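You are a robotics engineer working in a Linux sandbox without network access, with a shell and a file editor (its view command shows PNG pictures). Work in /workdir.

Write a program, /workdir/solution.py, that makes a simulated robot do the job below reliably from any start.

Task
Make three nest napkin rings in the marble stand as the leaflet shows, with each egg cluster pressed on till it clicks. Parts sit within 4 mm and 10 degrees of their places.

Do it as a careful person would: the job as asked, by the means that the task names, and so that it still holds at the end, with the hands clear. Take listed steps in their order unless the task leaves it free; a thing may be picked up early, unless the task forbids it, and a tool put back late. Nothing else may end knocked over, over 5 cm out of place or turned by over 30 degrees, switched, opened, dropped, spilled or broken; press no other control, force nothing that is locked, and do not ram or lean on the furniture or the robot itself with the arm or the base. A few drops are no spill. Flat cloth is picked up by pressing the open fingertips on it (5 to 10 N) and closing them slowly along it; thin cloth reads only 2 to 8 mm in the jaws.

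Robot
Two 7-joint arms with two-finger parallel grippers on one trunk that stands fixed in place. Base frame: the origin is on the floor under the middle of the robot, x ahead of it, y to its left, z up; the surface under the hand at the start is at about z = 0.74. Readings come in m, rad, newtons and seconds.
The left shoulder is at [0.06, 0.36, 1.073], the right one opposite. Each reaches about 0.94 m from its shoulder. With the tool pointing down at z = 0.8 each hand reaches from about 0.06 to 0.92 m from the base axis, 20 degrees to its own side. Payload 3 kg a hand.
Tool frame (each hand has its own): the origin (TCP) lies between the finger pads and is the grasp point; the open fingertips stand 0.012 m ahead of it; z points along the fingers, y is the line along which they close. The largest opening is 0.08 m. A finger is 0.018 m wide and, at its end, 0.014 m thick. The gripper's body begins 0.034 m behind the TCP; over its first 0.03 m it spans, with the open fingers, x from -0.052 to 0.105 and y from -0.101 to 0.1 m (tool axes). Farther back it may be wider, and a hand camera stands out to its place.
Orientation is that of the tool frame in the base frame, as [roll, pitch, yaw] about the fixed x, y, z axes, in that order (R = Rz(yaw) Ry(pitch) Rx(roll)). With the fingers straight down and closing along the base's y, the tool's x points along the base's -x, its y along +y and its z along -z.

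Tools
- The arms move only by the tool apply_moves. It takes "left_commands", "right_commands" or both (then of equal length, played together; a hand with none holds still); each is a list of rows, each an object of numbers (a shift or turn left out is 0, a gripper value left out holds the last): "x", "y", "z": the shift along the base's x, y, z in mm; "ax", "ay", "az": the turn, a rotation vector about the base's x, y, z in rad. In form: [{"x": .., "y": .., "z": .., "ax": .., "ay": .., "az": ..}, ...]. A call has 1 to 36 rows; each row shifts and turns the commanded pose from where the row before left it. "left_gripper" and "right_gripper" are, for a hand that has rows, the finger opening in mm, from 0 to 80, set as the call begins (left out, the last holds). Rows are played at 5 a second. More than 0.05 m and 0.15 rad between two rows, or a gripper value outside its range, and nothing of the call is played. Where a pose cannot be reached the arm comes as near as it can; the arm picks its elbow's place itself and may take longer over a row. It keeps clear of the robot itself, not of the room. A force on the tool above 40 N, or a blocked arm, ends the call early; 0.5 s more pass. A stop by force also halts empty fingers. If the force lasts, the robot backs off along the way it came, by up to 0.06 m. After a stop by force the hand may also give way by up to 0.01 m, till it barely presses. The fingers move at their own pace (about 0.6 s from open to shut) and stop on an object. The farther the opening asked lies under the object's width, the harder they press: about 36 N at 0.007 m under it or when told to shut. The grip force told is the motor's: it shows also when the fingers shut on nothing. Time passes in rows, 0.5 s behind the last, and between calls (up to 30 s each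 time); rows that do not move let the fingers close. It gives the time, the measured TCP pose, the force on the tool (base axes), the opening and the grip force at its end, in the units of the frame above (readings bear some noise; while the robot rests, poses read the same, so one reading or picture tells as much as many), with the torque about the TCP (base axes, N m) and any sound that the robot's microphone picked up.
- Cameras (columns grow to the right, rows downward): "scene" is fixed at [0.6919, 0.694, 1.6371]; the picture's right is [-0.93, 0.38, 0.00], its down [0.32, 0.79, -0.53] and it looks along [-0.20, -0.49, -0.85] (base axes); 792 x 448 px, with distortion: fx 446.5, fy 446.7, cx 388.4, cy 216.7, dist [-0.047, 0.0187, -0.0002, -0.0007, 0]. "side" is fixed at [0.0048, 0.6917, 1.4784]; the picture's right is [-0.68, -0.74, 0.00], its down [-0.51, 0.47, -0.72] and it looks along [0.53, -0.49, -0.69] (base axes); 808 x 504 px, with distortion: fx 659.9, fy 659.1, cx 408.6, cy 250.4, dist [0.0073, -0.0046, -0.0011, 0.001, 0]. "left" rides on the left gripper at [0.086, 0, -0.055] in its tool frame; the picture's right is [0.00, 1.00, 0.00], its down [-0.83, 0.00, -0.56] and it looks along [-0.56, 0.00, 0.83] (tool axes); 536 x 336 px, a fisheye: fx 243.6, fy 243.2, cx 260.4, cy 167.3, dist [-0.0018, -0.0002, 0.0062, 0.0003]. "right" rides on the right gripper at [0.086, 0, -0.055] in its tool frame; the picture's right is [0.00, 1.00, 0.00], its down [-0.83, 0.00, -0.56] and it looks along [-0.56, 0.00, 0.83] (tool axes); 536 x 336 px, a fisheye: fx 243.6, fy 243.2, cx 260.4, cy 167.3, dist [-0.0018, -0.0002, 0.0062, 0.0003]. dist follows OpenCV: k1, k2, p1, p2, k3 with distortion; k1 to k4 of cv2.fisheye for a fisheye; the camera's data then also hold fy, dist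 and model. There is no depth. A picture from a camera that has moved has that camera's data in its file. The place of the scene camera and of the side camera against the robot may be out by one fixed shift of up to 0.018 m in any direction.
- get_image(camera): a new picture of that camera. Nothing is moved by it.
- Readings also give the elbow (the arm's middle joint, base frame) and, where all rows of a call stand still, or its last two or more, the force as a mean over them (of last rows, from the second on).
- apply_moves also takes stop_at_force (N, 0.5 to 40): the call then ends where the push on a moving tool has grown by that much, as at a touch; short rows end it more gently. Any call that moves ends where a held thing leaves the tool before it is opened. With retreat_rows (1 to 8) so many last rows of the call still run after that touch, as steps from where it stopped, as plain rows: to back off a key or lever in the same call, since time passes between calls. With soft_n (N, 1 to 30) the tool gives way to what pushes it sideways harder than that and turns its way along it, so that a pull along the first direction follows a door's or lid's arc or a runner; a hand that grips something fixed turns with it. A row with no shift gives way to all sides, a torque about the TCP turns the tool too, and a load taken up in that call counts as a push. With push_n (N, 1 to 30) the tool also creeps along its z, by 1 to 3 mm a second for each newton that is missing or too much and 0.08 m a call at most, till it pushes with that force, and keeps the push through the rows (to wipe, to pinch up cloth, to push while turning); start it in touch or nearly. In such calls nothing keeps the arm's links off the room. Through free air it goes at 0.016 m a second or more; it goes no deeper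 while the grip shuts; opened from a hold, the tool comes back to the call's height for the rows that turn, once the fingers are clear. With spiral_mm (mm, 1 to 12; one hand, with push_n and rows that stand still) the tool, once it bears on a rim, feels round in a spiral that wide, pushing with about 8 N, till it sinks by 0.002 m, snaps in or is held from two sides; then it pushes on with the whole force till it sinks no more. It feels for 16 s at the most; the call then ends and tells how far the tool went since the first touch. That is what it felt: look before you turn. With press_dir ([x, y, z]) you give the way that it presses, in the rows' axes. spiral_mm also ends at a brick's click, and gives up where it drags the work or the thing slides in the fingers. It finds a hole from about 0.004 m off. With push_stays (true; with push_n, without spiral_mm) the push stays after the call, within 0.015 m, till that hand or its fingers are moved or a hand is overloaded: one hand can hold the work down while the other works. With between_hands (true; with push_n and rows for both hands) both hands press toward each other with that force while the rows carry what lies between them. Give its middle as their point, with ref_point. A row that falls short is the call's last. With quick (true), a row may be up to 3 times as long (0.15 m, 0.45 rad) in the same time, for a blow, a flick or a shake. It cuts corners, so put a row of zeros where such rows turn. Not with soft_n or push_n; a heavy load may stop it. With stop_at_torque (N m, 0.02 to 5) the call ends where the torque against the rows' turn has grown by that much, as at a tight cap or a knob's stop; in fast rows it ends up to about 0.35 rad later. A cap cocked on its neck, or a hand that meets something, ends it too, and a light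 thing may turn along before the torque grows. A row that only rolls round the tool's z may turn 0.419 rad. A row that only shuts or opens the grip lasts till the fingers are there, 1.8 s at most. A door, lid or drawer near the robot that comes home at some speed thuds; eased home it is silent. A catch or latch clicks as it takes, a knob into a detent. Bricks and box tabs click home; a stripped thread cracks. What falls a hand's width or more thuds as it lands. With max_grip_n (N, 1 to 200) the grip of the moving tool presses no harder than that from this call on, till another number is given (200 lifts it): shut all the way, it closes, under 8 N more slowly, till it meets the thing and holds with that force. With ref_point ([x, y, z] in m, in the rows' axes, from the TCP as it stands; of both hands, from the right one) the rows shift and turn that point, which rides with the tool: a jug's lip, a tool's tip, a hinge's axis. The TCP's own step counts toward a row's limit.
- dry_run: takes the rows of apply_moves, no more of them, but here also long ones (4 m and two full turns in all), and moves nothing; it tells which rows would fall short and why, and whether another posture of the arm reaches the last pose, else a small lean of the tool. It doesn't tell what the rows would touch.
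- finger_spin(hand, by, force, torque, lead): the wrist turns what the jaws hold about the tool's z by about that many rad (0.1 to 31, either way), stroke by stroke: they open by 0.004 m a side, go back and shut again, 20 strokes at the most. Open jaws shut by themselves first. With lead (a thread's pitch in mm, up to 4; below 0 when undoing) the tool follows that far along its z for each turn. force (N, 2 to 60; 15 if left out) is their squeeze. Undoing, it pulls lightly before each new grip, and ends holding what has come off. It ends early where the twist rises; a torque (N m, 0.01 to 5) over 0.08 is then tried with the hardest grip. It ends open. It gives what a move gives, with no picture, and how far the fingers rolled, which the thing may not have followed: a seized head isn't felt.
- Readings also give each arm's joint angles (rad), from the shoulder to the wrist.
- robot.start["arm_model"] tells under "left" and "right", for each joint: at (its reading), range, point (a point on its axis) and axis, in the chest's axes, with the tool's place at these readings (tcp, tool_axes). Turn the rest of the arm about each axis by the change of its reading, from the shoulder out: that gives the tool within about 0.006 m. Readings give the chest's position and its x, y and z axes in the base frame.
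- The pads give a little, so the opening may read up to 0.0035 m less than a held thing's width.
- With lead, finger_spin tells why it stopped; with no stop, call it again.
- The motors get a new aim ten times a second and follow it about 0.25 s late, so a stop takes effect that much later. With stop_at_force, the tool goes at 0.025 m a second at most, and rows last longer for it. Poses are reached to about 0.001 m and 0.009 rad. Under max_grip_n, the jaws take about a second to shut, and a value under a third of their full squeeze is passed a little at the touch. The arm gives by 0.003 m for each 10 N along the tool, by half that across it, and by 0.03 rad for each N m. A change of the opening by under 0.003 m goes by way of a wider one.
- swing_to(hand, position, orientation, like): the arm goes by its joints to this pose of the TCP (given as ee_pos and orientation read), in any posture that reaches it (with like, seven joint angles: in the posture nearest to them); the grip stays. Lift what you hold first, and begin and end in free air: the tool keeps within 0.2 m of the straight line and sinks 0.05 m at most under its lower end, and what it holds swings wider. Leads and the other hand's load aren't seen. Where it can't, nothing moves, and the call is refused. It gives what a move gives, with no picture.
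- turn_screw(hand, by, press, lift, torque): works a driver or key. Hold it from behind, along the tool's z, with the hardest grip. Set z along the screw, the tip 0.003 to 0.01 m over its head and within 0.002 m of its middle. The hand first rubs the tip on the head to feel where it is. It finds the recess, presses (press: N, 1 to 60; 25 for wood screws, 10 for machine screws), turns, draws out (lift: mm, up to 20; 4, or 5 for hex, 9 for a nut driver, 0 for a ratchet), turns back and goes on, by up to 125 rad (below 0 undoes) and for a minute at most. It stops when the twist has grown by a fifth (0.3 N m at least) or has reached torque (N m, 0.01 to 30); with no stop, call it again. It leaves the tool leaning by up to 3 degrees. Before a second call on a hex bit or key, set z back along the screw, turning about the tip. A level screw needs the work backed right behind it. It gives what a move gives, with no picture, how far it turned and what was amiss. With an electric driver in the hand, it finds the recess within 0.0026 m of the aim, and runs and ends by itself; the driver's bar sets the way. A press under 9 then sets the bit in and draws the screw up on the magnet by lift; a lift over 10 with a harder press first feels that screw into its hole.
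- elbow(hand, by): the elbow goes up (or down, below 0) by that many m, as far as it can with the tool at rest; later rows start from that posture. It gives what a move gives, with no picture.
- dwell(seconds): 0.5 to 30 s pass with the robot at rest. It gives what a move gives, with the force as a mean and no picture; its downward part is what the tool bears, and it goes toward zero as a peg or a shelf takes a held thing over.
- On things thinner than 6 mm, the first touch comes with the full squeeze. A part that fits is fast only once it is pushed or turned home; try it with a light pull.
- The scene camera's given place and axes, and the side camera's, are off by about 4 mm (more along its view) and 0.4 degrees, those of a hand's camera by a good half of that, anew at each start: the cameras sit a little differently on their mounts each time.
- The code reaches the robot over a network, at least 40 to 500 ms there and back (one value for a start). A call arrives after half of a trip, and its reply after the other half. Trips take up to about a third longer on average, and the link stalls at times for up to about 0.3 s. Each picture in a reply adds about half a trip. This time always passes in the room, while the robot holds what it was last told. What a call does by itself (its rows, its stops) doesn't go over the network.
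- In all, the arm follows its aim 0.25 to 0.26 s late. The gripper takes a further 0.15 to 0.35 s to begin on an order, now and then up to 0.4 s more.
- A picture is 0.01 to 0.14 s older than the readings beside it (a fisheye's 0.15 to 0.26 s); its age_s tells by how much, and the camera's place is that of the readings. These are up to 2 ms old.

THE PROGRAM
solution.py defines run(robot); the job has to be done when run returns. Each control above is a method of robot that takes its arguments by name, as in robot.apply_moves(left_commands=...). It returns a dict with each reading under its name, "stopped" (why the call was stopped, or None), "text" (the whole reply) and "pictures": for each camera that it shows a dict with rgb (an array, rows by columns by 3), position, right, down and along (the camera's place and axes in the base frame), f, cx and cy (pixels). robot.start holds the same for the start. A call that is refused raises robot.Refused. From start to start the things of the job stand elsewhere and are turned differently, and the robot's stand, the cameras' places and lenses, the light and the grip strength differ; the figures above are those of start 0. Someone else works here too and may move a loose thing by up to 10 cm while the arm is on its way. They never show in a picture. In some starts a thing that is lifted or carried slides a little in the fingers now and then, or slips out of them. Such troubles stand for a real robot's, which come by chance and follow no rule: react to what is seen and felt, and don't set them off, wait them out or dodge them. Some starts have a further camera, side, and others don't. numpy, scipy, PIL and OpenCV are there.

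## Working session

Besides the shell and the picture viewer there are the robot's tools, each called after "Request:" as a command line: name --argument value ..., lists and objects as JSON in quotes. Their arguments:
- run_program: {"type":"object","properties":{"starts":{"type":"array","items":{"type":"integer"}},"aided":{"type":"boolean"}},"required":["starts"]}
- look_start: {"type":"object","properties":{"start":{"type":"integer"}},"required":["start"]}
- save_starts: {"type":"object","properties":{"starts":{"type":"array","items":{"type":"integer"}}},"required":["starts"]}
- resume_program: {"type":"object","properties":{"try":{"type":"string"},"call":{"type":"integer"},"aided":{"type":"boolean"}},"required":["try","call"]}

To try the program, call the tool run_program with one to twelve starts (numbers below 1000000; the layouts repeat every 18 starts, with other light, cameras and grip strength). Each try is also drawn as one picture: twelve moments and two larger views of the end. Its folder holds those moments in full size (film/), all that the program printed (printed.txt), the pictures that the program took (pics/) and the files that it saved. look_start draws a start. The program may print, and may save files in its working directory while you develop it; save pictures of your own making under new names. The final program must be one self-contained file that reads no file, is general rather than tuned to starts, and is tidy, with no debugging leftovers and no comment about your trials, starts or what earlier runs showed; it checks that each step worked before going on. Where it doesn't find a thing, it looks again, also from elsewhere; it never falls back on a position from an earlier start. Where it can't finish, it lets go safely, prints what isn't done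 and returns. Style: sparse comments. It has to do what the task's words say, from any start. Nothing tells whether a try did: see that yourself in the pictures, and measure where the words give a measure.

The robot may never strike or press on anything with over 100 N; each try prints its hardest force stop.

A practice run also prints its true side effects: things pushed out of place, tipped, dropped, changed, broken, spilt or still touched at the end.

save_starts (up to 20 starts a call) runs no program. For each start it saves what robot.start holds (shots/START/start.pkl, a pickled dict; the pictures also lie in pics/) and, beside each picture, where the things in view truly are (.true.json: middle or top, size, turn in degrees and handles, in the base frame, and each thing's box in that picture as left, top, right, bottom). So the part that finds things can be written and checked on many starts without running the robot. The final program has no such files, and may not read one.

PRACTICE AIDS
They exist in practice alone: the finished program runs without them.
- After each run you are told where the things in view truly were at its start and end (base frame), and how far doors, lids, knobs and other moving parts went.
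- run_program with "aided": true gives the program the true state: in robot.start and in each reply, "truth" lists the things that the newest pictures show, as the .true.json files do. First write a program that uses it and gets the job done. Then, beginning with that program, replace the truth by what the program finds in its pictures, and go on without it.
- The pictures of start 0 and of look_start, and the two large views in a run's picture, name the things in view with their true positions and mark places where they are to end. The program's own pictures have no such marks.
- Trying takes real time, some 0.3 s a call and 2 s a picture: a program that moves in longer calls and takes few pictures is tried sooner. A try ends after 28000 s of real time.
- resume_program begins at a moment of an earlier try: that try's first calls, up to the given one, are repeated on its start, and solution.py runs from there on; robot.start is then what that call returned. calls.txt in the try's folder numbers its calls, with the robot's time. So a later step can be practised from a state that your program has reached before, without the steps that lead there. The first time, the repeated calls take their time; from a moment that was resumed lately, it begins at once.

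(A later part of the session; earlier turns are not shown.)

```bash
cd /workdir; cat src/f_site.py src/d_stray.py src/d_find.py
```

```text
# What is known of the table.

class Part:
    """A loose part. It is sure if it has lain there from the start, or has been seen from close by."""

    def __init__(self, shape, pose, sure=True):
        self.shape, self.pose, self.sure = shape, pose, sure

    @property
    def hull(self):
        return self.pose.world(self.shape.hull)

    @property
    def tumbled(self):
        return self.pose.tilt > 0.15 or abs(self.pose.p[2]) > 5


class Site:
    def __init__(self):
        self.stand = self.leaflet = self.outline = self.chart = None
        self.loose = []
        self.built = [0] * len(STAND.pockets)
        self.askew = [False] * len(STAND.pockets)

    def vacancies(self, shape):
        """The pockets that still lack a part of this shape."""
        return [index for index, count in enumerate(self.built) if count <= PARTS.index(shape)]

    def stock(self, shape):
        """The likeliest loose parts of a shape, no more than are still needed."""
        parts = sorted((part for part in self.loose if part.shape is shape), key=lambda part: not part.sure)
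        return parts[:len(self.vacancies(shape))]

    def lacks(self, shape):
        return sum(part.sure for part in self.stock(shape)) < len(self.vacancies(shape))

    def pocket(self, index):
        return self.stand @ Pose([STAND.pockets[index], 0, 0])

    def seats(self, shape, index):
        """The poses in which a part looks as it does in the leaflet."""
        count = {HOOP: 2, FERN: 2, NEST: 12, EGGS: 1}[shape]
        seat = self.pocket(index).raised(SEAT[shape])
        return [seat.turned(2 * np.pi * i / count) for i in range(count)]

    def fixtures(self, but=None):
        rings = [self.pocket(i).world(RINGS[count].hull) for i, count in enumerate(self.built) if i != but]
        return [self.stand.world(STAND.hull), self.leaflet.world(LEAFLET.hull), *rings]

    def obstacles(self, but=None):
        """Points on the far and left walls and on all things, but for one loose part or the ring in one pocket."""
        if self.leaflet is None:
            return np.zeros((0, 3))
        x, y = self.outline.max(0) - 8
        walls = [dots(line([0, y, z], [x, y, z], 42), line([x, y, z], [x, -600, z], 56)) for z in range(10, 411, 50)]
        return np.vstack(self.fixtures(but) + walls + [part.hull for part in self.loose if part is not but])

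    def off_walls(self, points):
        """Whether a hand can turn freely over these points."""
        return (points[..., :2] < self.outline.max(0) - 150).all(-1)

    def berth(self):
        """Points around the stand that a load clears, in case the stand has been moved."""
        top = RINGS[max(self.built)].top
        return self.stand.world(dots(*(rectangle(150 + wide, 32 + wide, top, 20, 8) for wide in (20, 60))))

    def ground(self, points, shape=None):
        """The height of the stand or the table under the points; for a shape, also that of its open seats."""
        x, y, _ = self.stand.local(points).T
        heights = np.where((abs(x) < 150) & (abs(y) < 32), STAND.height, 0.0)
        heights[(abs(self.leaflet.local(points)[:, :2] - [104, 0]) < [100, LEAFLET.half_width]).all(1)] = 1000
        for pocket, count in zip(STAND.pockets, self.built):
            if shape is not HOOP and shape in PARTS[count:count + 1]:
                heights[length(x - pocket, y) < 9] = SEAT[shape]
        return heights

    def update(self, views):
        outline, stands, leaflets = find_fixtures(views, self.built, self.stand, self.leaflet)
        for name, matches, least in (("stand", stands, 0.42 if any(self.built) else 0.6), ("leaflet", leaflets, 0.55)):
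            if not matches or matches[0].score < least:
                raise Setback(f"the {name} wasn't found")
        first, known = self.stand is None, [part for part in self.loose if part.sure]
        self.stand, self.leaflet, self.outline = stands[0].pose, leaflets[0].pose, outline
        self.chart = Chart(views, 10, self.fixtures())
        self.loose = [Part(part.shape, part.pose, sure=False) for part in known if part.tumbled]
        for match in find_parts(views, outline, self.stand, self.leaflet, self.fixtures()):
            unmoved = any(apart(part.pose.p, match.pose.p) < 12 for part in known
                          if part.shape is match.shape and not part.tumbled)
            self.loose.append(Part(match.shape, match.pose, (first or unmoved) and self.lacks(match.shape)))

    def adjust(self, index, view):
        """Correct the stand's pose by a close view of one pocket or ring."""
        pocket, count = self.pocket(index), self.built[index]
        match = locate_ring(RINGS[count], pocket, view)
        if match.edge < (0.3 if count else 0.5):
            raise Setback("the stand is no longer where it was")
        self.stand = Pose(match.pose.p, pocket.R if count else match.pose.R) @ Pose([-STAND.pockets[index], 0, 0])

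    def suspects(self, shape, scene):
        """Places where a missing part may be, given the scene of the last trouble."""
        pattern = [(shape.patches[0][0], dots(circle(6, 0, 8)), 1.0)]
        blobs = [pose.p for pose in self.chart.peaks(pattern, [0.0], self.outline, 40, 40)
                 if all(apart(pose.p, part.pose.p) > 45 for part in self.loose if part.sure)]
        places = [part.pose.p for part in self.stock(shape) if not part.sure] + scene
        places += sorted(blobs, key=lambda blob: sum(apart(blob, point) for point in scene))[:4]
        hidden = self.stand.world([(x, 0, 0) for x in (-125, -50, 50, 125)]
                                  + [(x, y, 0) for y in (-70, 70) for x in STAND.pockets])
        places += sorted(hidden, key=lambda place: sum(apart(place, point) for point in scene))
        return [place for i, place in enumerate(places) if all(apart(place, other) > 30 for other in places[:i])]

    def identify(self, shape, views, place):
        """Look for a further part of a shape near a place, lying any way up, and take note of it."""
        placed = [Part(part, self.pocket(i).raised(SEAT[part]))
                  for i, count in enumerate(self.built) for part in PARTS[:count]]
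        known = [part for part in self.loose + placed if part.sure and apart(part.pose.p, place) < 220]
        pale = (HOOP, EGGS)
        lookalikes = [part.hull for part in known if part.shape is shape or shape in pale and part.shape in pale]
        lookalikes += [self.stand.world(STAND.hull)] * (shape in pale)
        twins = [middle(shape, part.pose) for part in known if part.shape is shape]
        nests = [part.hull for part in placed if part.shape is NEST and apart(part.pose.p, place) < 120]
        for screens in [[]] + [nests] * bool(nests):  # The part may lie in a nest, or partly hidden below one.
            for view, screen in itertools.product(views, screens):
                view.hide(screen)
            for score, pose in find_tumbled(shape, views, place, lambda points: self.ground(points, shape), lookalikes):
                centre = middle(shape, pose)
                if score > 0.4 and all(np.linalg.norm(centre - twin) > 15 for twin in twins):
                    self.loose = [part for part in self.loose if part.sure or apart(part.pose.p, centre) > 35]
                    return self.note(Part(shape, pose))

    def note(self, part):
        """Count a part that has fallen right into its seat as built, and any other as loose."""
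        for index, count in enumerate(self.built):
            if part.shape is not EGGS and count == PARTS.index(part.shape):
                seat = min(self.seats(part.shape, index), key=part.pose.angle_to)
                askew = part.pose.tilt if part.shape is NEST else part.pose.angle_to(seat)
                if np.linalg.norm(part.pose.p - seat.p) < 3.5 and askew < rad(7):
                    self.built[index] += 1
                    return
        if not part.tumbled:
            part.pose = Pose(part.pose.p * [1, 1, 0], spin(part.pose.yaw))
        self.loose.insert(0, part)

    def verify(self, view):
        """Make sure that a close view doesn't show bare table where the stand or a part should be."""
        parts = [(part.shape, part.pose, 0.6, 0.8) for part in self.loose if part.sure]
        for shape, pose, shown, bare in [(STAND, self.stand, 0.3, 0.4)] + parts:
            points = pose.world(np.vstack([points for _, points in shape.patches]))
            uv = view.project(points)
            seen = view.sees(uv) & (np.linalg.norm(points - view.camera.p, axis=1) < 300)
            if seen.mean() > shown and lookup(view.colours["table"], uv[seen]).mean() > bare:
                self.find_again(shape, pose, view)

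    def find_again(self, shape, pose, view):
        """The exact pose of a thing that is known roughly."""
        match = locate(shape, pose, view, 18, 0.25)
        if not (match and match.good):
            self.forget(pose)
            raise Setback(f"the {shape.name} is no longer where it was")
        return match.pose

    def forget(self, pose):
        self.loose = [part for part in self.loose if part.pose is not pose]

    def inner_spots(self):
        spots = grid(0, 25).reshape(-1, 3)
        return spots[within(self.outline, spots, 80) & self.off_walls(spots) & (spots[:, 0] > 350)]

    def room(self, points):
        return cKDTree(self.obstacles()[:, :2]).query(points[..., :2], distance_upper_bound=100)[0]

    def free_spots(self):
        """Places on the table to put a part down, those with room and near the middle first."""
        spots = self.inner_spots()
        room = self.room(spots)
        merit = np.minimum(room, 85) - 0.08 * length(spots[:, 0] - 520, spots[:, 1] - self.stand.p[1] / 2)
        chosen = []
        for i in np.argsort(-merit):
            if room[i] > 58 and all(apart(spots[i], other) > 40 for other in chosen):
                chosen.append(spots[i])
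        return chosen

    def bends(self, start, goal):
        """Points at which a carry may bend, those first that keep it short and over bare table."""
        bends = np.vstack([(start + goal) / 2, self.inner_spots()])
        shares, cost = np.linspace(0, 1, 30)[:, None, None], 0
        for end in (start, goal):
            way = end + shares * (bends - end)
            off_stand = (abs(self.stand.local(way)[..., :2]) - [150, 32]).max(-1)
            exposure = 6 * ramp(self.room(way), 60, 20) + 10 * ramp(off_stand, 45, 10)
            cost += length(*(bends - end).T[:2]) * (1 + exposure.mean(0))
        return bends[np.argsort(cost)]


# Finding parts that have tumbled.

@lru_cache
def body(shape):
    """Points spread evenly through a part."""
    points = np.moveaxis(np.mgrid[-52:53:1.0, -52:53:1.0, 0.5:67:1.0], 0, -1)
    points = points[shape.inside(*np.moveaxis(points, -1, 0))]
    kept, distance = [], np.full(len(points), np.inf)
    for _ in range(64):
        kept.append(points[distance.argmax()])
        distance = np.minimum(distance, np.linalg.norm(points - kept[-1], axis=1))
    return np.array(kept)


def middle(shape, pose):
    return pose.world(body(shape).mean(0))


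def attitudes(shape):
    """Orientations that cover the ways in which a part can lie. A fern looks the same from both sides."""
    step = rad(30 if shape is EGGS else 15)
    for tilt in np.arange(0, (rad(75) if shape is FERN else np.pi) + 0.01, step):
        for azimuth in np.linspace(0, 2 * np.pi, max(1, round(2 * np.pi * np.sin(tilt) / step)), endpoint=False):
            for roll in np.arange(0, shape.period - 0.01, step) if shape.period else [0]:
                yield spin(azimuth) @ turn([tilt, 0, 0]) @ spin(roll)


def colour_volume(shape, views, points, lookalikes):
    """How well the views agree that the points have the part's colour (-1 to 1), where nothing else explains it."""
    volume = 0
    for view in views:
        evidence = np.float32(2 * view.colours[shape.patches[0][0]] - 1) * view.clear
        for hull in lookalikes:
            evidence[(view.shadow(hull, 2) > 0) & (evidence > 0)] = 0
        volume += lookup(evidence, view.project(points)) / len(views)
    return volume


def resting_places(shape, views, place, ground, lookalikes):
    """For each attitude, the origins near a place at which the part would rest, and how well its colour fits there."""
    step, size = 2.5, (100, 100, 64)
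    voxels = step * np.moveaxis(np.indices(size), 0, -1) + [place[0] - 125, place[1] - 125, 0]
    volume = colour_volume(shape, views, voxels, lookalikes).reshape(-1, size[2])
    floor = voxels[:, :, 0].reshape(-1, 3)
    heights, columns = ground(floor), np.flatnonzero(length(*(floor - place).T[:2]) <= 60)
    turns = list(attitudes(shape))
    for R in turns:
        centre = R @ body(shape).mean(0)
        points = body(shape) @ R.T - centre
        cells = columns[:, None] + np.round(points[:, :2] / step).astype(int) @ [size[1], 1]
        z = (heights[cells] - points[:, 2]).max(1, keepdims=True) + 0.8
        colour = volume[cells, np.clip(np.round((z + points[:, 2]) / step).astype(int), 0, size[2] - 1)].mean(1)
        best = np.argsort(-colour + (z[:, 0] > step * size[2]) * 2)[:max(40, 70000 // len(turns))]
        yield R, (floor[columns] + z * UP - centre)[best], colour[best]


def rough_fit(shape, R, origins, view):
    """For each origin, how near the part's outline comes to edges of its direction."""
    pose = Pose(origins[0], R)
    outline = exposed(shape, pose.local(view.camera.p))
    points = pose.world(outline[:, :3])
    normals = view.normals(points, outline[:, 3:] @ R.T)[1]
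    layers = np.round(np.arctan2(normals[:, 1], normals[:, 0]) * 8 / np.pi).astype(int) % 8
    rows, columns = view.clear.shape
    uv = np.clip(view.project(points + (origins - origins[0])[:, None]) + 0.5, 0, [columns - 1, rows - 1]).astype(int)
    row, column = uv[..., 1], uv[..., 0]
    return (view.spread_grain[layers, row, column] * view.clear[row, column]).mean(1)


def find_tumbled(shape, views, place, ground, lookalikes):
    """Scores and poses for a part that may lie any way up near a place, the likeliest first."""
    rests = sorted(resting_places(shape, views, place, ground, lookalikes), key=lambda rest: -rest[2][0])
    rough = []
    for R, origins, colour in rests[:300]:
        merit = np.mean([rough_fit(shape, R, origins, view) for view in views], axis=0) + 0.5 * colour
        rough.append((merit.max(), Pose(origins[merit.argmax()], R)))
    found = []
    for _, pose in sorted(rough, key=lambda pair: -pair[0])[:20]:
        freedom = np.repeat([3, 0.02 if shape is FERN else 0.1], 3)
        pose = refine(shape, pose, views, freedom, Pose(middle(shape, pose)), (5, 4, 3, 2, 1.5))
        if shape is FERN:
            pose = along_leaves(pose, views[0])
        matches = [Match(shape, pose, view) for view in views]
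        scores, counts = np.array([(match.score, len(match.points)) for match in matches]).T
        found.append((scores @ counts ** 0.65, scores @ counts / max(counts.sum(), 40 * len(views)), pose))
    return [(score, pose) for _, score, pose in sorted(found, key=lambda item: -item[0])]


# Finding things on the table.

class Chart:
    """A top view at one height; each cell comes from the nearest camera that sees it past the screens."""
    step = 4.0

    def __init__(self, views, z, screens=()):
        self.points = grid(z, self.step)
        nearest = np.full(self.points.shape[:2], 650.0)
        self.layers = {name: np.zeros(nearest.shape, np.float32) for name in views[0].colours}
        for view in views:
            uv = view.project(self.points)
            distance = np.linalg.norm(self.points - view.camera.p, axis=2)
            better = view.sees(uv) & (distance < nearest)
            for screen in screens:
                better &= lookup(view.shadow(screen), uv) == 0
            nearest[better] = distance[better]
            for name, layer in self.layers.items():
                layer[better] = lookup(view.colours[name], uv[better])

    def table_outline(self):
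        mask = cv2.morphologyEx(np.uint8(self.layers["table"] > 0.5), cv2.MORPH_OPEN, np.ones((5, 5), np.uint8))
        largest = max(cv2.findContours(mask, cv2.RETR_EXTERNAL, cv2.CHAIN_APPROX_SIMPLE)[0], key=cv2.contourArea)
        return np.array([self.points[row, column, :2] for column, row in cv2.convexHull(largest)[:, 0]])

    def peaks(self, pattern, angles, outline, count, spacing):
        """The poses within the outline where a pattern of (colour, points, weight) fits best."""
        cells = np.argwhere(cv2.erode(self.layers["table"], np.ones((3, 3))) < 0.5)
        cells = cells[within(outline, self.points[tuple(cells.T)], 10)]
        pad, width = 70, self.points.shape[1] + 140
        index = (cells + pad) @ [width, 1]
        scores = np.zeros((len(angles), len(cells)))
        for colour, points, weight in pattern:
            layer = np.pad(self.layers[colour], pad).ravel()
            for score, angle in zip(scores, angles):
                offsets = np.round((points @ spin(angle).T)[:, :2] / self.step).astype(int) @ [width, 1]
                score += weight * layer[offsets[:, None] + index].mean(0)
        best, poses = scores.max(0), []
        while len(poses) < count and best.max(initial=0) > 0.45:
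            i = best.argmax()
            poses.append(Pose(self.points[tuple(cells[i])], spin(angles[scores[:, i].argmax()])))
            best[np.linalg.norm(cells - cells[i], axis=1) * self.step < spacing] = 0
        return poses


def within(outline, points, margin=0.0):
    """Whether points lie inside a convex level outline, by at least the margin."""
    inward = unit(np.roll(outline, -1, axis=0) - outline)[:, ::-1] * [1, -1]
    inward *= np.sign(((outline.mean(0) - outline) * inward).sum(1))[:, None]
    return (points[..., :2] @ inward.T - (outline * inward).sum(1)).min(-1) > margin


def row_at(x, count=30):
    return dots(line([x, -205, 0], [x, 205, 0], count))


PATTERNS = {
    STAND: [("pale", dots(rectangle(140, 22, 0, 16, 3)), 0.6), ("table", dots(rectangle(140, 22, 0, 16, 3)), -0.5),
            ("table", dots(rectangle(170, 52, 0, 12, 6)), 0.4)],
    LEAFLET: [("pale", row_at(10), 0.25), ("pale", row_at(100), 0.25), ("table", row_at(-10), 0.3),
              ("table", np.array([(x, y, 0) for x in (4, 14) for y in (-240, -225, 225, 240)]), 0.2)],
    HOOP: [("pale", dots(circle(7, 0, 12)), 0.7), ("table", dots(circle(40, 0)), 0.3)],
    FERN: [("green", dots(rectangle(2, 38, 0, 1, 12)), 0.7), ("table", dots(rectangle(21, 36, 0, 0, 10)), 0.3)],
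    NEST: [("brown", dots(circle(14, 0, 12)), 0.7), ("table", dots(circle(36, 0)), 0.3)],
    EGGS: [("shell", dots(circle(8, 0, 12)), 0.7), ("table", dots(circle(32, 0)), 0.3)],
}


def confirm(shape, guesses, views, radius, swing):
    """Matches for the guesses, the most certain first. A doubtful one is tried in the next best views too."""
    matches = []
    for guess in guesses:
        hull = guess.world(shape.hull[shape.hull[:, 2] < 70])
        shown = {view: view.sees(view.project(hull)).mean() for view in views}
        fit_views = [view for view in views if shown[view] >= 0.6 * max(shown.values())]
        found = []
        for view in sorted(fit_views, key=lambda view: -shown[view] ** 2 / np.linalg.norm(guess.p - view.camera.p))[:3]:
            found += filter(None, [locate(shape, guess.at_height(0), view, radius, swing)])
            if found and not 0.1 < found[-1].score < 0.5:
                break
        matches += ranked(found)[:1]
    return ranked(matches)


def find_fixtures(views, built, known_stand, known_leaflet):
    """The table's outline, and matches of the stand and of the leaflet."""
    low = Chart(views, 0)
    outline = low.table_outline()
    guesses = low.peaks(PATTERNS[LEAFLET], rad(np.arange(-45, 46, 2)), outline, 3, 25)
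    leaflets = confirm(LEAFLET, guesses + [known_leaflet] * bool(known_leaflet), views, 14, 0.03)
    high = Chart(views, STAND.height, [match.pose.world(LEAFLET.hull) for match in leaflets[:1]])
    heading = known_stand.yaw if known_stand else rad(-60)
    guesses = high.peaks(PATTERNS[STAND], heading + rad(np.arange(-88, 90, 4)), outline, 3, 30)
    return outline, confirm(Assembly(built), guesses + [known_stand] * bool(known_stand), views, 16, 0.06), leaflets


def find_parts(views, outline, stand, leaflet, screens):
    """Matches of the loose parts, the most certain first."""
    matches = []
    for shape in PARTS:
        chart = Chart(views, shape.height / 2, screens)
        angles = rad(np.arange(0, 180, 10)) if shape is FERN else [0.0]
        guesses = chart.peaks(PATTERNS[shape], angles, outline, 12, 30)
        matches += confirm(shape, guesses, views, 22 if shape is HOOP else 12, np.pi)
    kept = []
    for match in ranked(matches):
        on_stand = (abs(stand.local(match.pose.p)[:2]) < [156, 38]).all()
        on_leaflet = (abs(leaflet.local(match.pose.p)[:2] - [96, 0]) < [104, 225]).all()
        taken = any(apart(match.pose.p, other.pose.p) <= 28 for other in kept)
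        if match.score > 0.27 and not (on_stand or on_leaflet or taken):
            kept.append(match)
    return kept
```

```bash
cd /workdir; cat src/a_shapes.py src/b_view.py
```

```text
"""Make three nest napkin rings in the marble stand.

Lengths are in mm, with heights counted from the table top, and angles are in radians.
"""
import itertools
from collections import Counter
from functools import cached_property, lru_cache

import cv2
import numpy as np
from scipy.spatial import cKDTree
from scipy.spatial.transform import Rotation

UP = np.array([0.0, 0.0, 1.0])
DOWN = np.diag([-1.0, 1.0, -1.0])
TABLE_GUESS = 740.0
rad = np.radians


def turn(vector):
    return cv2.Rodrigues(np.asarray(vector, float))[0]


def spin(angle):
    return turn(UP * angle)


def between(first, second):
    """Rotation vector that takes the first orientation to the second."""
    return Rotation.from_matrix(second @ first.T).as_rotvec()


def wrap(angle, period=2 * np.pi):
    return (angle + period / 2) % period - period / 2


def length(x, y):
    return np.sqrt(x * x + y * y)


def unit(vector):
    return vector / (np.linalg.norm(vector, axis=-1, keepdims=True) + 1e-12)


def apart(first, second):
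    return float(length(first[0] - second[0], first[1] - second[1]))


class Pose:
    def __init__(self, p=(0, 0, 0), R=None):
        self.p = np.array(p, float)
        self.R = np.eye(3) if R is None else R

    def __matmul__(self, other):
        return Pose(self.world(other.p), self.R @ other.R)

    def inverse(self):
        return Pose(-self.p @ self.R, self.R.T)

    def world(self, points):
        return np.asarray(points) @ self.R.T + self.p

    def local(self, points):
        return (points - self.p) @ self.R

    def shifted(self, step):
        return Pose(self.p + step, self.R)

    def raised(self, by):
        return self.shifted(UP * by)

    def at_height(self, z):
        return self.raised(z - self.p[2])

    def turned(self, angle):
        return Pose(self.p, spin(angle) @ self.R)

    def angle_to(self, other):
        return float(np.linalg.norm(between(self.R, other.R)))

    @property
    def yaw(self):
        return float(np.arctan2(self.R[1, 0], self.R[0, 0]))

    @property
    def tilt(self):
        return float(np.arccos(np.clip(self.R[2, 2], -1, 1)))


# Shapes. Outlines are rows of point and tangent, with the origin under the middle of the thing.

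def circle(radius, z, count=36, start=0.0, end=2 * np.pi):
    a = start + (np.arange(count) + 0.5) / count * (end - start)
    c, s = np.cos(a), np.sin(a)
    return np.c_[radius * c, radius * s, np.full(count, z), -s, c, np.zeros(count)]


def line(start, end, count):
    start, end = np.array(start, float), np.array(end, float)
    share = (np.arange(count)[:, None] + 0.5) / count
    return np.c_[start + share * (end - start), np.tile(unit(end - start), (count, 1))]


def rectangle(a, b, z, count_a, count_b):
    return np.vstack([line([-a, s * b, z], [a, s * b, z], count_a) for s in (-1, 1)]
                     + [line([s * a, -b, z], [s * a, b, z], count_b) for s in (-1, 1)])


def flanks(radius, low, high, eye, count):
    """The two outline edges of an upright cylinder."""
    towards = np.arctan2(eye[1], eye[0])
    aside = np.arccos(min(1.0, radius / (length(eye[0], eye[1]) + 1e-9)))
    feet = [radius * np.array([np.cos(a), np.sin(a)]) for a in (towards - aside, towards + aside)]
    return np.vstack([line([*foot, low], [*foot, high], count) for foot in feet])


def ellipsoid(centre, radii, eye, count):
    view = (eye - centre) / radii
    distance = np.linalg.norm(view)
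    u = unit(np.cross(view, [1.0, 0.013, 0.007]))
    v = np.cross(view / distance, u)
    a = np.arange(count)[:, None] / count * 2 * np.pi
    rim = view / distance ** 2 + np.sqrt(1 - distance ** -2) * (np.cos(a) * u + np.sin(a) * v)
    return np.c_[centre + radii * rim, unit((np.cos(a) * v - np.sin(a) * u) * radii)]


def moved(outline, step):
    return outline + np.r_[step, 0, 0, 0]


def dots(*outlines):
    return np.vstack(outlines)[:, :3]


class Hoop:
    name = "hoop"
    period = np.pi
    height = 66.0
    outer, inner, half_width, middle, disc = 23.9, 21.9, 11.0, 21.6, 47.4

    def __init__(self):
        self.patches = [("pale", dots(*(self.upright(circle(self.outer, y, 14, -1, np.pi + 1)) for y in (-6, 6))))]
        rims = [self.upright(circle(self.outer, y, 16, -1.3, np.pi + 1.3)) for y in (-11, 0, 11)]
        self.hull = dots(*rims, circle(2, 56, 3), circle(2, self.height, 3), rectangle(9, 11, 0, 2, 0))

    def upright(self, outline):
        return moved(outline[:, [0, 2, 1, 3, 5, 4]], [0, 0, self.middle])

    def outline(self, eye):
        away = np.arctan2(-eye[1], -eye[0])
        parts = [circle(8.5, self.disc, 20), flanks(2.0, self.disc + 1, self.height - 1.5, eye, 16),
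                 circle(1.6, self.height - 0.6, 4, away - 0.8, away + 0.8),
                 self.upright(flanks(self.outer, -10, 10, eye[[0, 2]] - [0, self.middle], 8))]
        for y in (-self.half_width, self.half_width):
            parts += [self.upright(circle(r, y, 32, -1.1, np.pi + 1.1)) for r in (self.outer, self.inner)]
            parts.append(line([-9, y, 0], [9, y, 0], 4))
        return np.vstack(parts)

    def inside(self, x, y, z):
        ring, axis = length(x, z - self.middle), length(x, y)
        band = (ring < self.outer - 0.3) & ((ring > self.inner + 0.3) | (z < 1.7))
        return (band & (abs(y) < self.half_width - 0.3) & (z > 0.2)
                | (axis < 8.2) & (abs(z - self.disc + 1.7) < 1.5)
                | (axis < 1.6) & (z > self.disc - 1) & (z < self.height - 1))


class Fern:
    """The leaves lie along y."""
    name = "fern"
    period = np.pi
    height = 8.6
    radius, leaf = 8.5, 5.0

    def __init__(self):
        ribs = [line([0, s * 12, self.leaf], [0, s * 38, self.leaf], 8) for s in (-1, 1)]
        self.patches = [("green", dots(circle(5.5, self.height, 12))), ("green", dots(*ribs))]
        leaves = [line([s * 11.5, t * 12, 6], [s * 2, t * 52, 6], 6) for s in (-1, 1) for t in (-1, 1)]
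        self.hull = dots(*leaves, circle(self.radius, 0, 8), circle(self.radius, self.height, 8))

    def outline(self, eye):
        return np.vstack([circle(8.0, self.height), circle(8.3, 0), circle(2.5, self.height, 14),
                          flanks(self.radius, 1, self.height - 1, eye, 4)])

    def inside(self, x, y, z):
        leaves = (abs(z - self.leaf) < 1) & (abs(x) < np.minimum(0.6 * abs(y), 16 - 0.3 * abs(y)))
        return leaves | (length(x, y) < self.radius - 0.2) & (z > 0.1) & (z < self.height - 0.1)


class Nest:
    name = "nest"
    period = 0.0
    height = 13.0
    outer, inner, floor, floor_z, foot = 24.3, 20.2, 16.8, 3.7, 20.2
    patches = [("brown", dots(circle(21, height, 16), circle(11, floor_z, 12)))]
    hull = dots(circle(25.5, height + 1, 24), circle(12, height, 6), circle(foot, 0, 16))

    def outline(self, eye):
        return np.vstack([circle(self.outer, self.height, 48), circle(self.inner, self.height, 40),
                          circle(self.floor, self.floor_z, 24), circle(2.4, self.floor_z, 12), circle(2.4, 0, 12),
                          circle(self.foot, 0, 48)])

    def inside(self, x, y, z):
        r = length(x, y)
        wall = self.floor + (self.inner - self.floor) * (z - self.floor_z) / (self.height - self.floor_z)
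        return ((z > 0.1) & (z < self.height - 0.2) & (r < self.foot + (self.outer - self.foot) * z / self.height - 0.3)
                & ((z < self.floor_z - 0.2) | (r > wall + 0.3)))


class Eggs:
    name = "egg cluster"
    period = 2 * np.pi / 3
    height = 25.5
    base, blue = 12.3, 2
    radii = np.array([7.4, 7.4, 11.6])
    centres = dots(circle(9.35, 13.4, 3, -np.pi / 3, 5 * np.pi / 3))
    tops = centres[:, None] + dots(circle(3, 7, 6))
    patches = [("shell", np.vstack(tops))]
    hull = dots(*(centres[:, None] + dots(circle(7.4, 0, 8), circle(4, 10, 8))), dots(circle(base, 0, 10)))

    def outline(self, eye):
        return np.vstack([ellipsoid(c, self.radii, eye, 32) for c in self.centres] + [circle(self.base, 0)])

    def inside(self, x, y, z):
        a, _, b = self.radii
        eggs = [((x - c[0]) ** 2 + (y - c[1]) ** 2) / a ** 2 + (z - c[2]) ** 2 / b ** 2 < 0.95 for c in self.centres]
        return np.any(eggs, axis=0) | (length(x, y) < self.base - 0.3) & (z > 0.1) & (z < 2)


class Stand:
    name = "stand"
    period = np.pi
    height, floor = 22.0, 11.0
    pockets = (-100.0, 0.0, 100.0)
    rim = rectangle(22.9, 11.8, height, 16, 9)
    patches = [("pale", dots(rectangle(138, 23, height, 20, 3)))]
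    hull = dots(rectangle(150, 32, height, 40, 8), rectangle(134, 12, height, 24, 2), rectangle(150, 32, 0, 20, 4))

    def outline(self, eye):
        rims = [moved(self.rim, [x, 0, 0]) for x in self.pockets]
        return np.vstack([rectangle(149.5, 31.5, self.height, 44, 20), rectangle(150, 32, 0, 26, 12), *rims])

    def inside(self, x, y, z):
        pocket = (abs(wrap(x, 100.0)) < 23.1) & (abs(y) < 12) & (z > self.floor - 0.2)
        return (abs(x) < 149.2) & (abs(y) < 31.2) & (z < self.height - 0.2) & ~pocket


class Leaflet:
    """The sheet leans back along x; the origin is the middle of its lower edge."""
    name = "leaflet"
    period = 2 * np.pi
    half_width = 210.0
    slope = np.array([np.cos(rad(62)), 0, np.sin(rad(62))])

    def __init__(self):
        self.patches = [("pale", dots(*(self.across(up, 20, -15) for up in (14, 60, 100))))]
        sheet = [self.across(up, 46, 20) for up in np.r_[0:150:10, 150:311:20]]
        sides = [line([193, y, 0], self.slope * up + [0, y, 0], 12) for y in (-225, 225) for up in range(0, 301, 30)]
        self.hull = dots(*sheet, *sides)

    def across(self, up, count, margin=0.0):
        side = np.array([0, self.half_width + margin, 0])
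        return line(self.slope * up - side, self.slope * up + side, count)

    def outline(self, eye):
        ends = [np.array([0, s * self.half_width, 0]) for s in (-1, 1)]
        return np.vstack([self.across(0, 60)] + [line(end, end + self.slope * 90, 20) for end in ends])

    def inside(self, x, y, z):
        return np.zeros(x.shape, bool)


HOOP, FERN, NEST, EGGS, STAND, LEAFLET = Hoop(), Fern(), Nest(), Eggs(), Stand(), Leaflet()
PARTS = (HOOP, FERN, NEST, EGGS)
SEAT = {HOOP: 11.0, FERN: 58.6, NEST: 67.2, EGGS: 72.0}


class Ring:
    """A pocket of the stand with the first so many parts in their places."""
    period = np.pi

    def __init__(self, count):
        self.parts = PARTS[:count]
        self.top = SEAT[HOOP] + HOOP.height if count else STAND.height
        if count:
            last = self.parts[-1]
            self.patches = [(colour, points + UP * SEAT[last]) for colour, points in last.patches]
            self.hull = np.vstack([part.hull + UP * SEAT[part] for part in self.parts])
        else:
            self.hull = dots(rectangle(32, 21, STAND.height, 8, 5))
            self.patches = [("pale", self.hull)]
        self.crown = self.hull[self.hull[:, 2] > SEAT[NEST] + 1]

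    def outline(self, eye):
        if not self.parts:
            return np.vstack([STAND.rim, rectangle(22.4, 11.45, STAND.floor, 16, 9),
                              rectangle(48, 31.5, STAND.height, 14, 0)])
        return np.vstack([moved(part.outline(eye - UP * SEAT[part]), UP * SEAT[part]) for part in self.parts])

    def inside(self, x, y, z):
        return np.any([STAND.inside(x, y, z)] + [part.inside(x, y, z - SEAT[part]) for part in self.parts], axis=0)


class Assembly:
    """The stand with its rings, as far as they are built."""
    period, patches, hull = STAND.period, STAND.patches, STAND.hull

    def __init__(self, built):
        self.members = [(STAND, np.zeros(3))]
        for x, count in zip(STAND.pockets, built):
            self.members += [(part, np.array([x, 0, SEAT[part]])) for part in PARTS[:count]]

    def outline(self, eye):
        return np.vstack([moved(shape.outline(eye - at), at) for shape, at in self.members])

    def inside(self, x, y, z):
        return np.any([shape.inside(x - at[0], y, z - at[2]) for shape, at in self.members], axis=0)


RINGS = [Ring(count) for count in range(len(PARTS) + 1)]


# Pictures.

LENS = Pose([86.0, 0.0, -55.0], np.array([[0, 1, 0], [-0.8268, 0, -0.5625], [-0.5625, 0, 0.8268]]).T)


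def ramp(value, low, high):
    return np.clip((value - low) / (high - low), 0, 1)


def lookup(image, uv, method=cv2.INTER_LINEAR):
    count = uv.size // 2
    flat = np.zeros((count // 256 * 256 + 256, 2), np.float32)
    flat[:count] = uv.reshape(-1, 2)
    found = cv2.remap(image, flat.reshape(-1, 256, 2), None, method, borderMode=cv2.BORDER_REPLICATE)
    return found.reshape(len(flat), -1)[:count].reshape(uv.shape[:-1] + image.shape[2:])


def grid(z, step):
    """Level points over everything that the arms can reach, rows along x and columns along y."""
    x, y = np.meshgrid(np.arange(200.0, 1100.0, step), np.arange(-600.0, 900.0, step), indexing="ij")
    return np.dstack([x, y, np.full(x.shape, z)])


class View:
    """A picture from a hand's camera.

    Its mount holds the camera's error in its own axes (mm, then centiradians) and the table's height;
    tone is how the table looked to this camera before.
    """

    def __init__(self, picture, gap, mount, tone=None):
        self.data, self.gap, self.mount, self.usual_tone = picture, gap, mount, tone
        axes = np.array([picture["right"], picture["down"], picture["along"]], float).T
        self.stated = Pose(np.array(picture["position"]) * 1000, Rotation.from_matrix(axes).as_matrix())
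        self.rgb = np.asarray(picture["rgb"], np.float32)
        self.image = np.sqrt(self.rgb + 4)

    @property
    def tool(self):
        return self.stated.raised(-self.mount[6]) @ LENS.inverse()

    @property
    def camera(self):
        return self.stated.raised(-self.mount[6]) @ Pose(self.mount[:3], turn(self.mount[3:6] / 100))

    def project(self, points):
        x, y, z = np.moveaxis(self.camera.local(points), -1, 0)
        lens, k = self.data, self.data["dist"]
        r = length(x, y) + 1e-9
        angle = np.arctan2(r, z)
        a2 = angle * angle
        scale = angle * (1 + a2 * (k[0] + a2 * (k[1] + a2 * (k[2] + a2 * k[3])))) / r
        return np.stack([x * scale * lens["f"] + lens["cx"], y * scale * lens["fy"] + lens["cy"]], -1)

    def normals(self, points, tangents):
        uv = self.project(points)
        return uv, unit(self.project(points + 0.1 * tangents) - uv)[:, ::-1] * [1, -1]

    def shadow(self, points, margin=0):
        """A mask of what the convex hull of the points covers in the picture."""
        mask = np.zeros(self.rgb.shape[:2], np.uint8)
        cv2.fillConvexPoly(mask, cv2.convexHull(np.round(self.project(points)).astype(np.int32)), 1)
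        return cv2.dilate(mask, np.ones((2 * margin + 1,) * 2, np.uint8))

    @cached_property
    def clear(self):
        """1 where the picture shows the room, 0 on the hand itself and outside the lens."""
        mask = np.zeros(self.rgb.shape[:2], np.uint8)
        cv2.circle(mask, (round(self.data["cx"]), round(self.data["cy"])), round(1.06 * self.data["f"]), 1, -1)
        mask[:3] = mask[-3:] = mask[:, :3] = mask[:, -3:] = 0
        tip = [(0, 12), (14, 12), (0, -8), (15, -8)]
        root = [(5, -8), (17, -8), (13, -30), (29, -30)]
        pieces = [[(x, s * (self.gap / 2 + y), z) for x in (-10, 10) for y, z in corners]
                  for s in (-1, 1) for corners in (tip, root)]
        pieces += [list(itertools.product((-21, 21), (y, y + 10), (z, z - 20)))
                   for y in range(-105, 100, 10) for z in (-33, -53, -73)]
        for piece in pieces:
            mask[self.shadow(self.tool.world(piece)) > 0] = 0
        return cv2.erode(mask, np.ones((3, 3), np.uint8)).astype(np.float32)

    def hide(self, points):
        self.clear[self.shadow(points, 2) > 0] = 0

    def sees(self, uv):
        return lookup(self.clear, uv) > 0.99

    @cached_property
    def tones(self):
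        """Per pixel, on a log scale: red against green, blue against green, and brightness."""
        red, green, blue = np.moveaxis(np.log(cv2.GaussianBlur(self.rgb, (0, 0), 0.8) + 6), 2, 0)
        return np.dstack([red - green, blue - green, green])

    @cached_property
    def table_tone(self):
        ground = grid(0, 8)
        uv = self.project(ground[np.linalg.norm(ground - self.camera.p, axis=2) < 480])
        samples = lookup(self.tones, uv[self.sees(uv)])
        tone = np.median(samples, axis=0) if self.usual_tone is None else self.usual_tone
        for _ in range(3):
            alike = samples[length(*(samples - tone).T[:2]) < 0.1]
            if len(alike) > 25:
                tone = np.median(alike, axis=0)
        return tone

    @cached_property
    def colours(self):
        """Soft masks of the parts' colours, judged against the table's own. Lamps change warmth, but hardly hue."""
        red, blue, light = np.moveaxis(self.tones - self.table_tone, 2, 0)
        hue, warmth = 0.9 * red + 0.45 * blue, 0.45 * red - 0.9 * blue
        green = ramp(-red, 0.15, 0.3) * ramp(-blue, 0.15, 0.3)
        brown = ramp(-blue, 0.04, 0.12) * ramp(-hue, 0.02, 0.06) * ramp(-red, 0.24, 0.14) * ramp(-light, 0.1, 0.4)
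        return {"table": ramp(length(hue, 0.4 * warmth), 0.125, 0.065),
                "green": green,
                "brown": brown,
                "pale": ramp(-red, 0.05, 0.13) * ramp(abs(blue), 0.23, 0.14),
                "shell": ramp(-red, 0.08, 0.16) * (1 - green),
                "cool": blue - red}

    @cached_property
    def grain(self):
        """Edge direction (as a double angle) times how distinct the edge is."""
        image = cv2.GaussianBlur(self.image, (0, 0), 0.7)
        gx, gy = cv2.Sobel(image, cv2.CV_32F, 1, 0) / 8, cv2.Sobel(image, cv2.CV_32F, 0, 1) / 8
        terms = np.dstack([(gx * gx - gy * gy).sum(2), 2 * (gx * gy).sum(2), (gx * gx + gy * gy).sum(2)])
        terms = cv2.GaussianBlur(terms, (0, 0), 0.6)
        return terms[..., :2] / (terms[..., 2:] + 0.25 ** 2)

    @cached_property
    def spread_grain(self):
        """For eight directions, how distinct an edge of that direction there is within a few pixels."""
        layers = [np.float32(self.grain @ [np.cos(a), np.sin(a)]) * self.clear for a in np.arange(8) * np.pi / 4]
        return np.array([cv2.GaussianBlur(cv2.dilate(layer, np.ones((5, 5))), (0, 0), 1.2) for layer in layers])

    def agreement(self, uv, normals):
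        """Per outline point, how well the picture has an edge of that direction there (-1 to 1)."""
        wanted = np.c_[normals[:, 0] ** 2 - normals[:, 1] ** 2, 2 * normals[:, 0] * normals[:, 1]]
        return (lookup(self.grain, uv) * wanted).sum(-1)

    def edges(self, uv, normals, reach):
        """The best edge within reach along each normal, and a weight for it."""
        steps = np.arange(-reach - 1, reach + 1.01, 0.5)
        across = uv[:, None] + steps[:, None] * normals[:, None]
        along = normals[:, None, ::-1] * [1, -1]
        profile = sum(lookup(self.image, across + s * along, cv2.INTER_CUBIC) for s in (-1, 0, 1)) / 3
        slope = np.linalg.norm(profile[:, 2:] - profile[:, :-2], axis=2)
        before, here, after, steps = slope[:, :-2], slope[:, 1:-1], slope[:, 2:], steps[2:-2]
        merit = ((here >= before) & (here >= after)) * np.sqrt(here) * np.exp(-0.5 * (steps / reach) ** 2)
        pick = np.arange(len(uv)), merit.argmax(1)
        a, b, c = before[pick], here[pick], after[pick]
        offset = steps[pick[1]] + np.clip(0.25 * (a - c) / np.minimum(a - 2 * b + c, -1e-6), -0.25, 0.25)
        return uv + offset[:, None] * normals, (merit[pick] > 0) * ramp(b, 0, 0.6) ** 2


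def exposed(shape, eye):
    """The outline points and tangents that a shape doesn't itself hide from the eye, in its own frame."""
    outline = shape.outline(eye)
    rays = outline[:, None, :3] + unit(eye - outline[:, :3])[:, None] * np.r_[1:12:0.9, 12:66:1.3][:, None]
    return outline[~shape.inside(*np.moveaxis(rays, -1, 0)).any(1)]


def visible(shape, pose, view):
    outline = exposed(shape, pose.local(view.camera.p))
    return outline[view.sees(view.project(pose.world(outline[:, :3])))]
```

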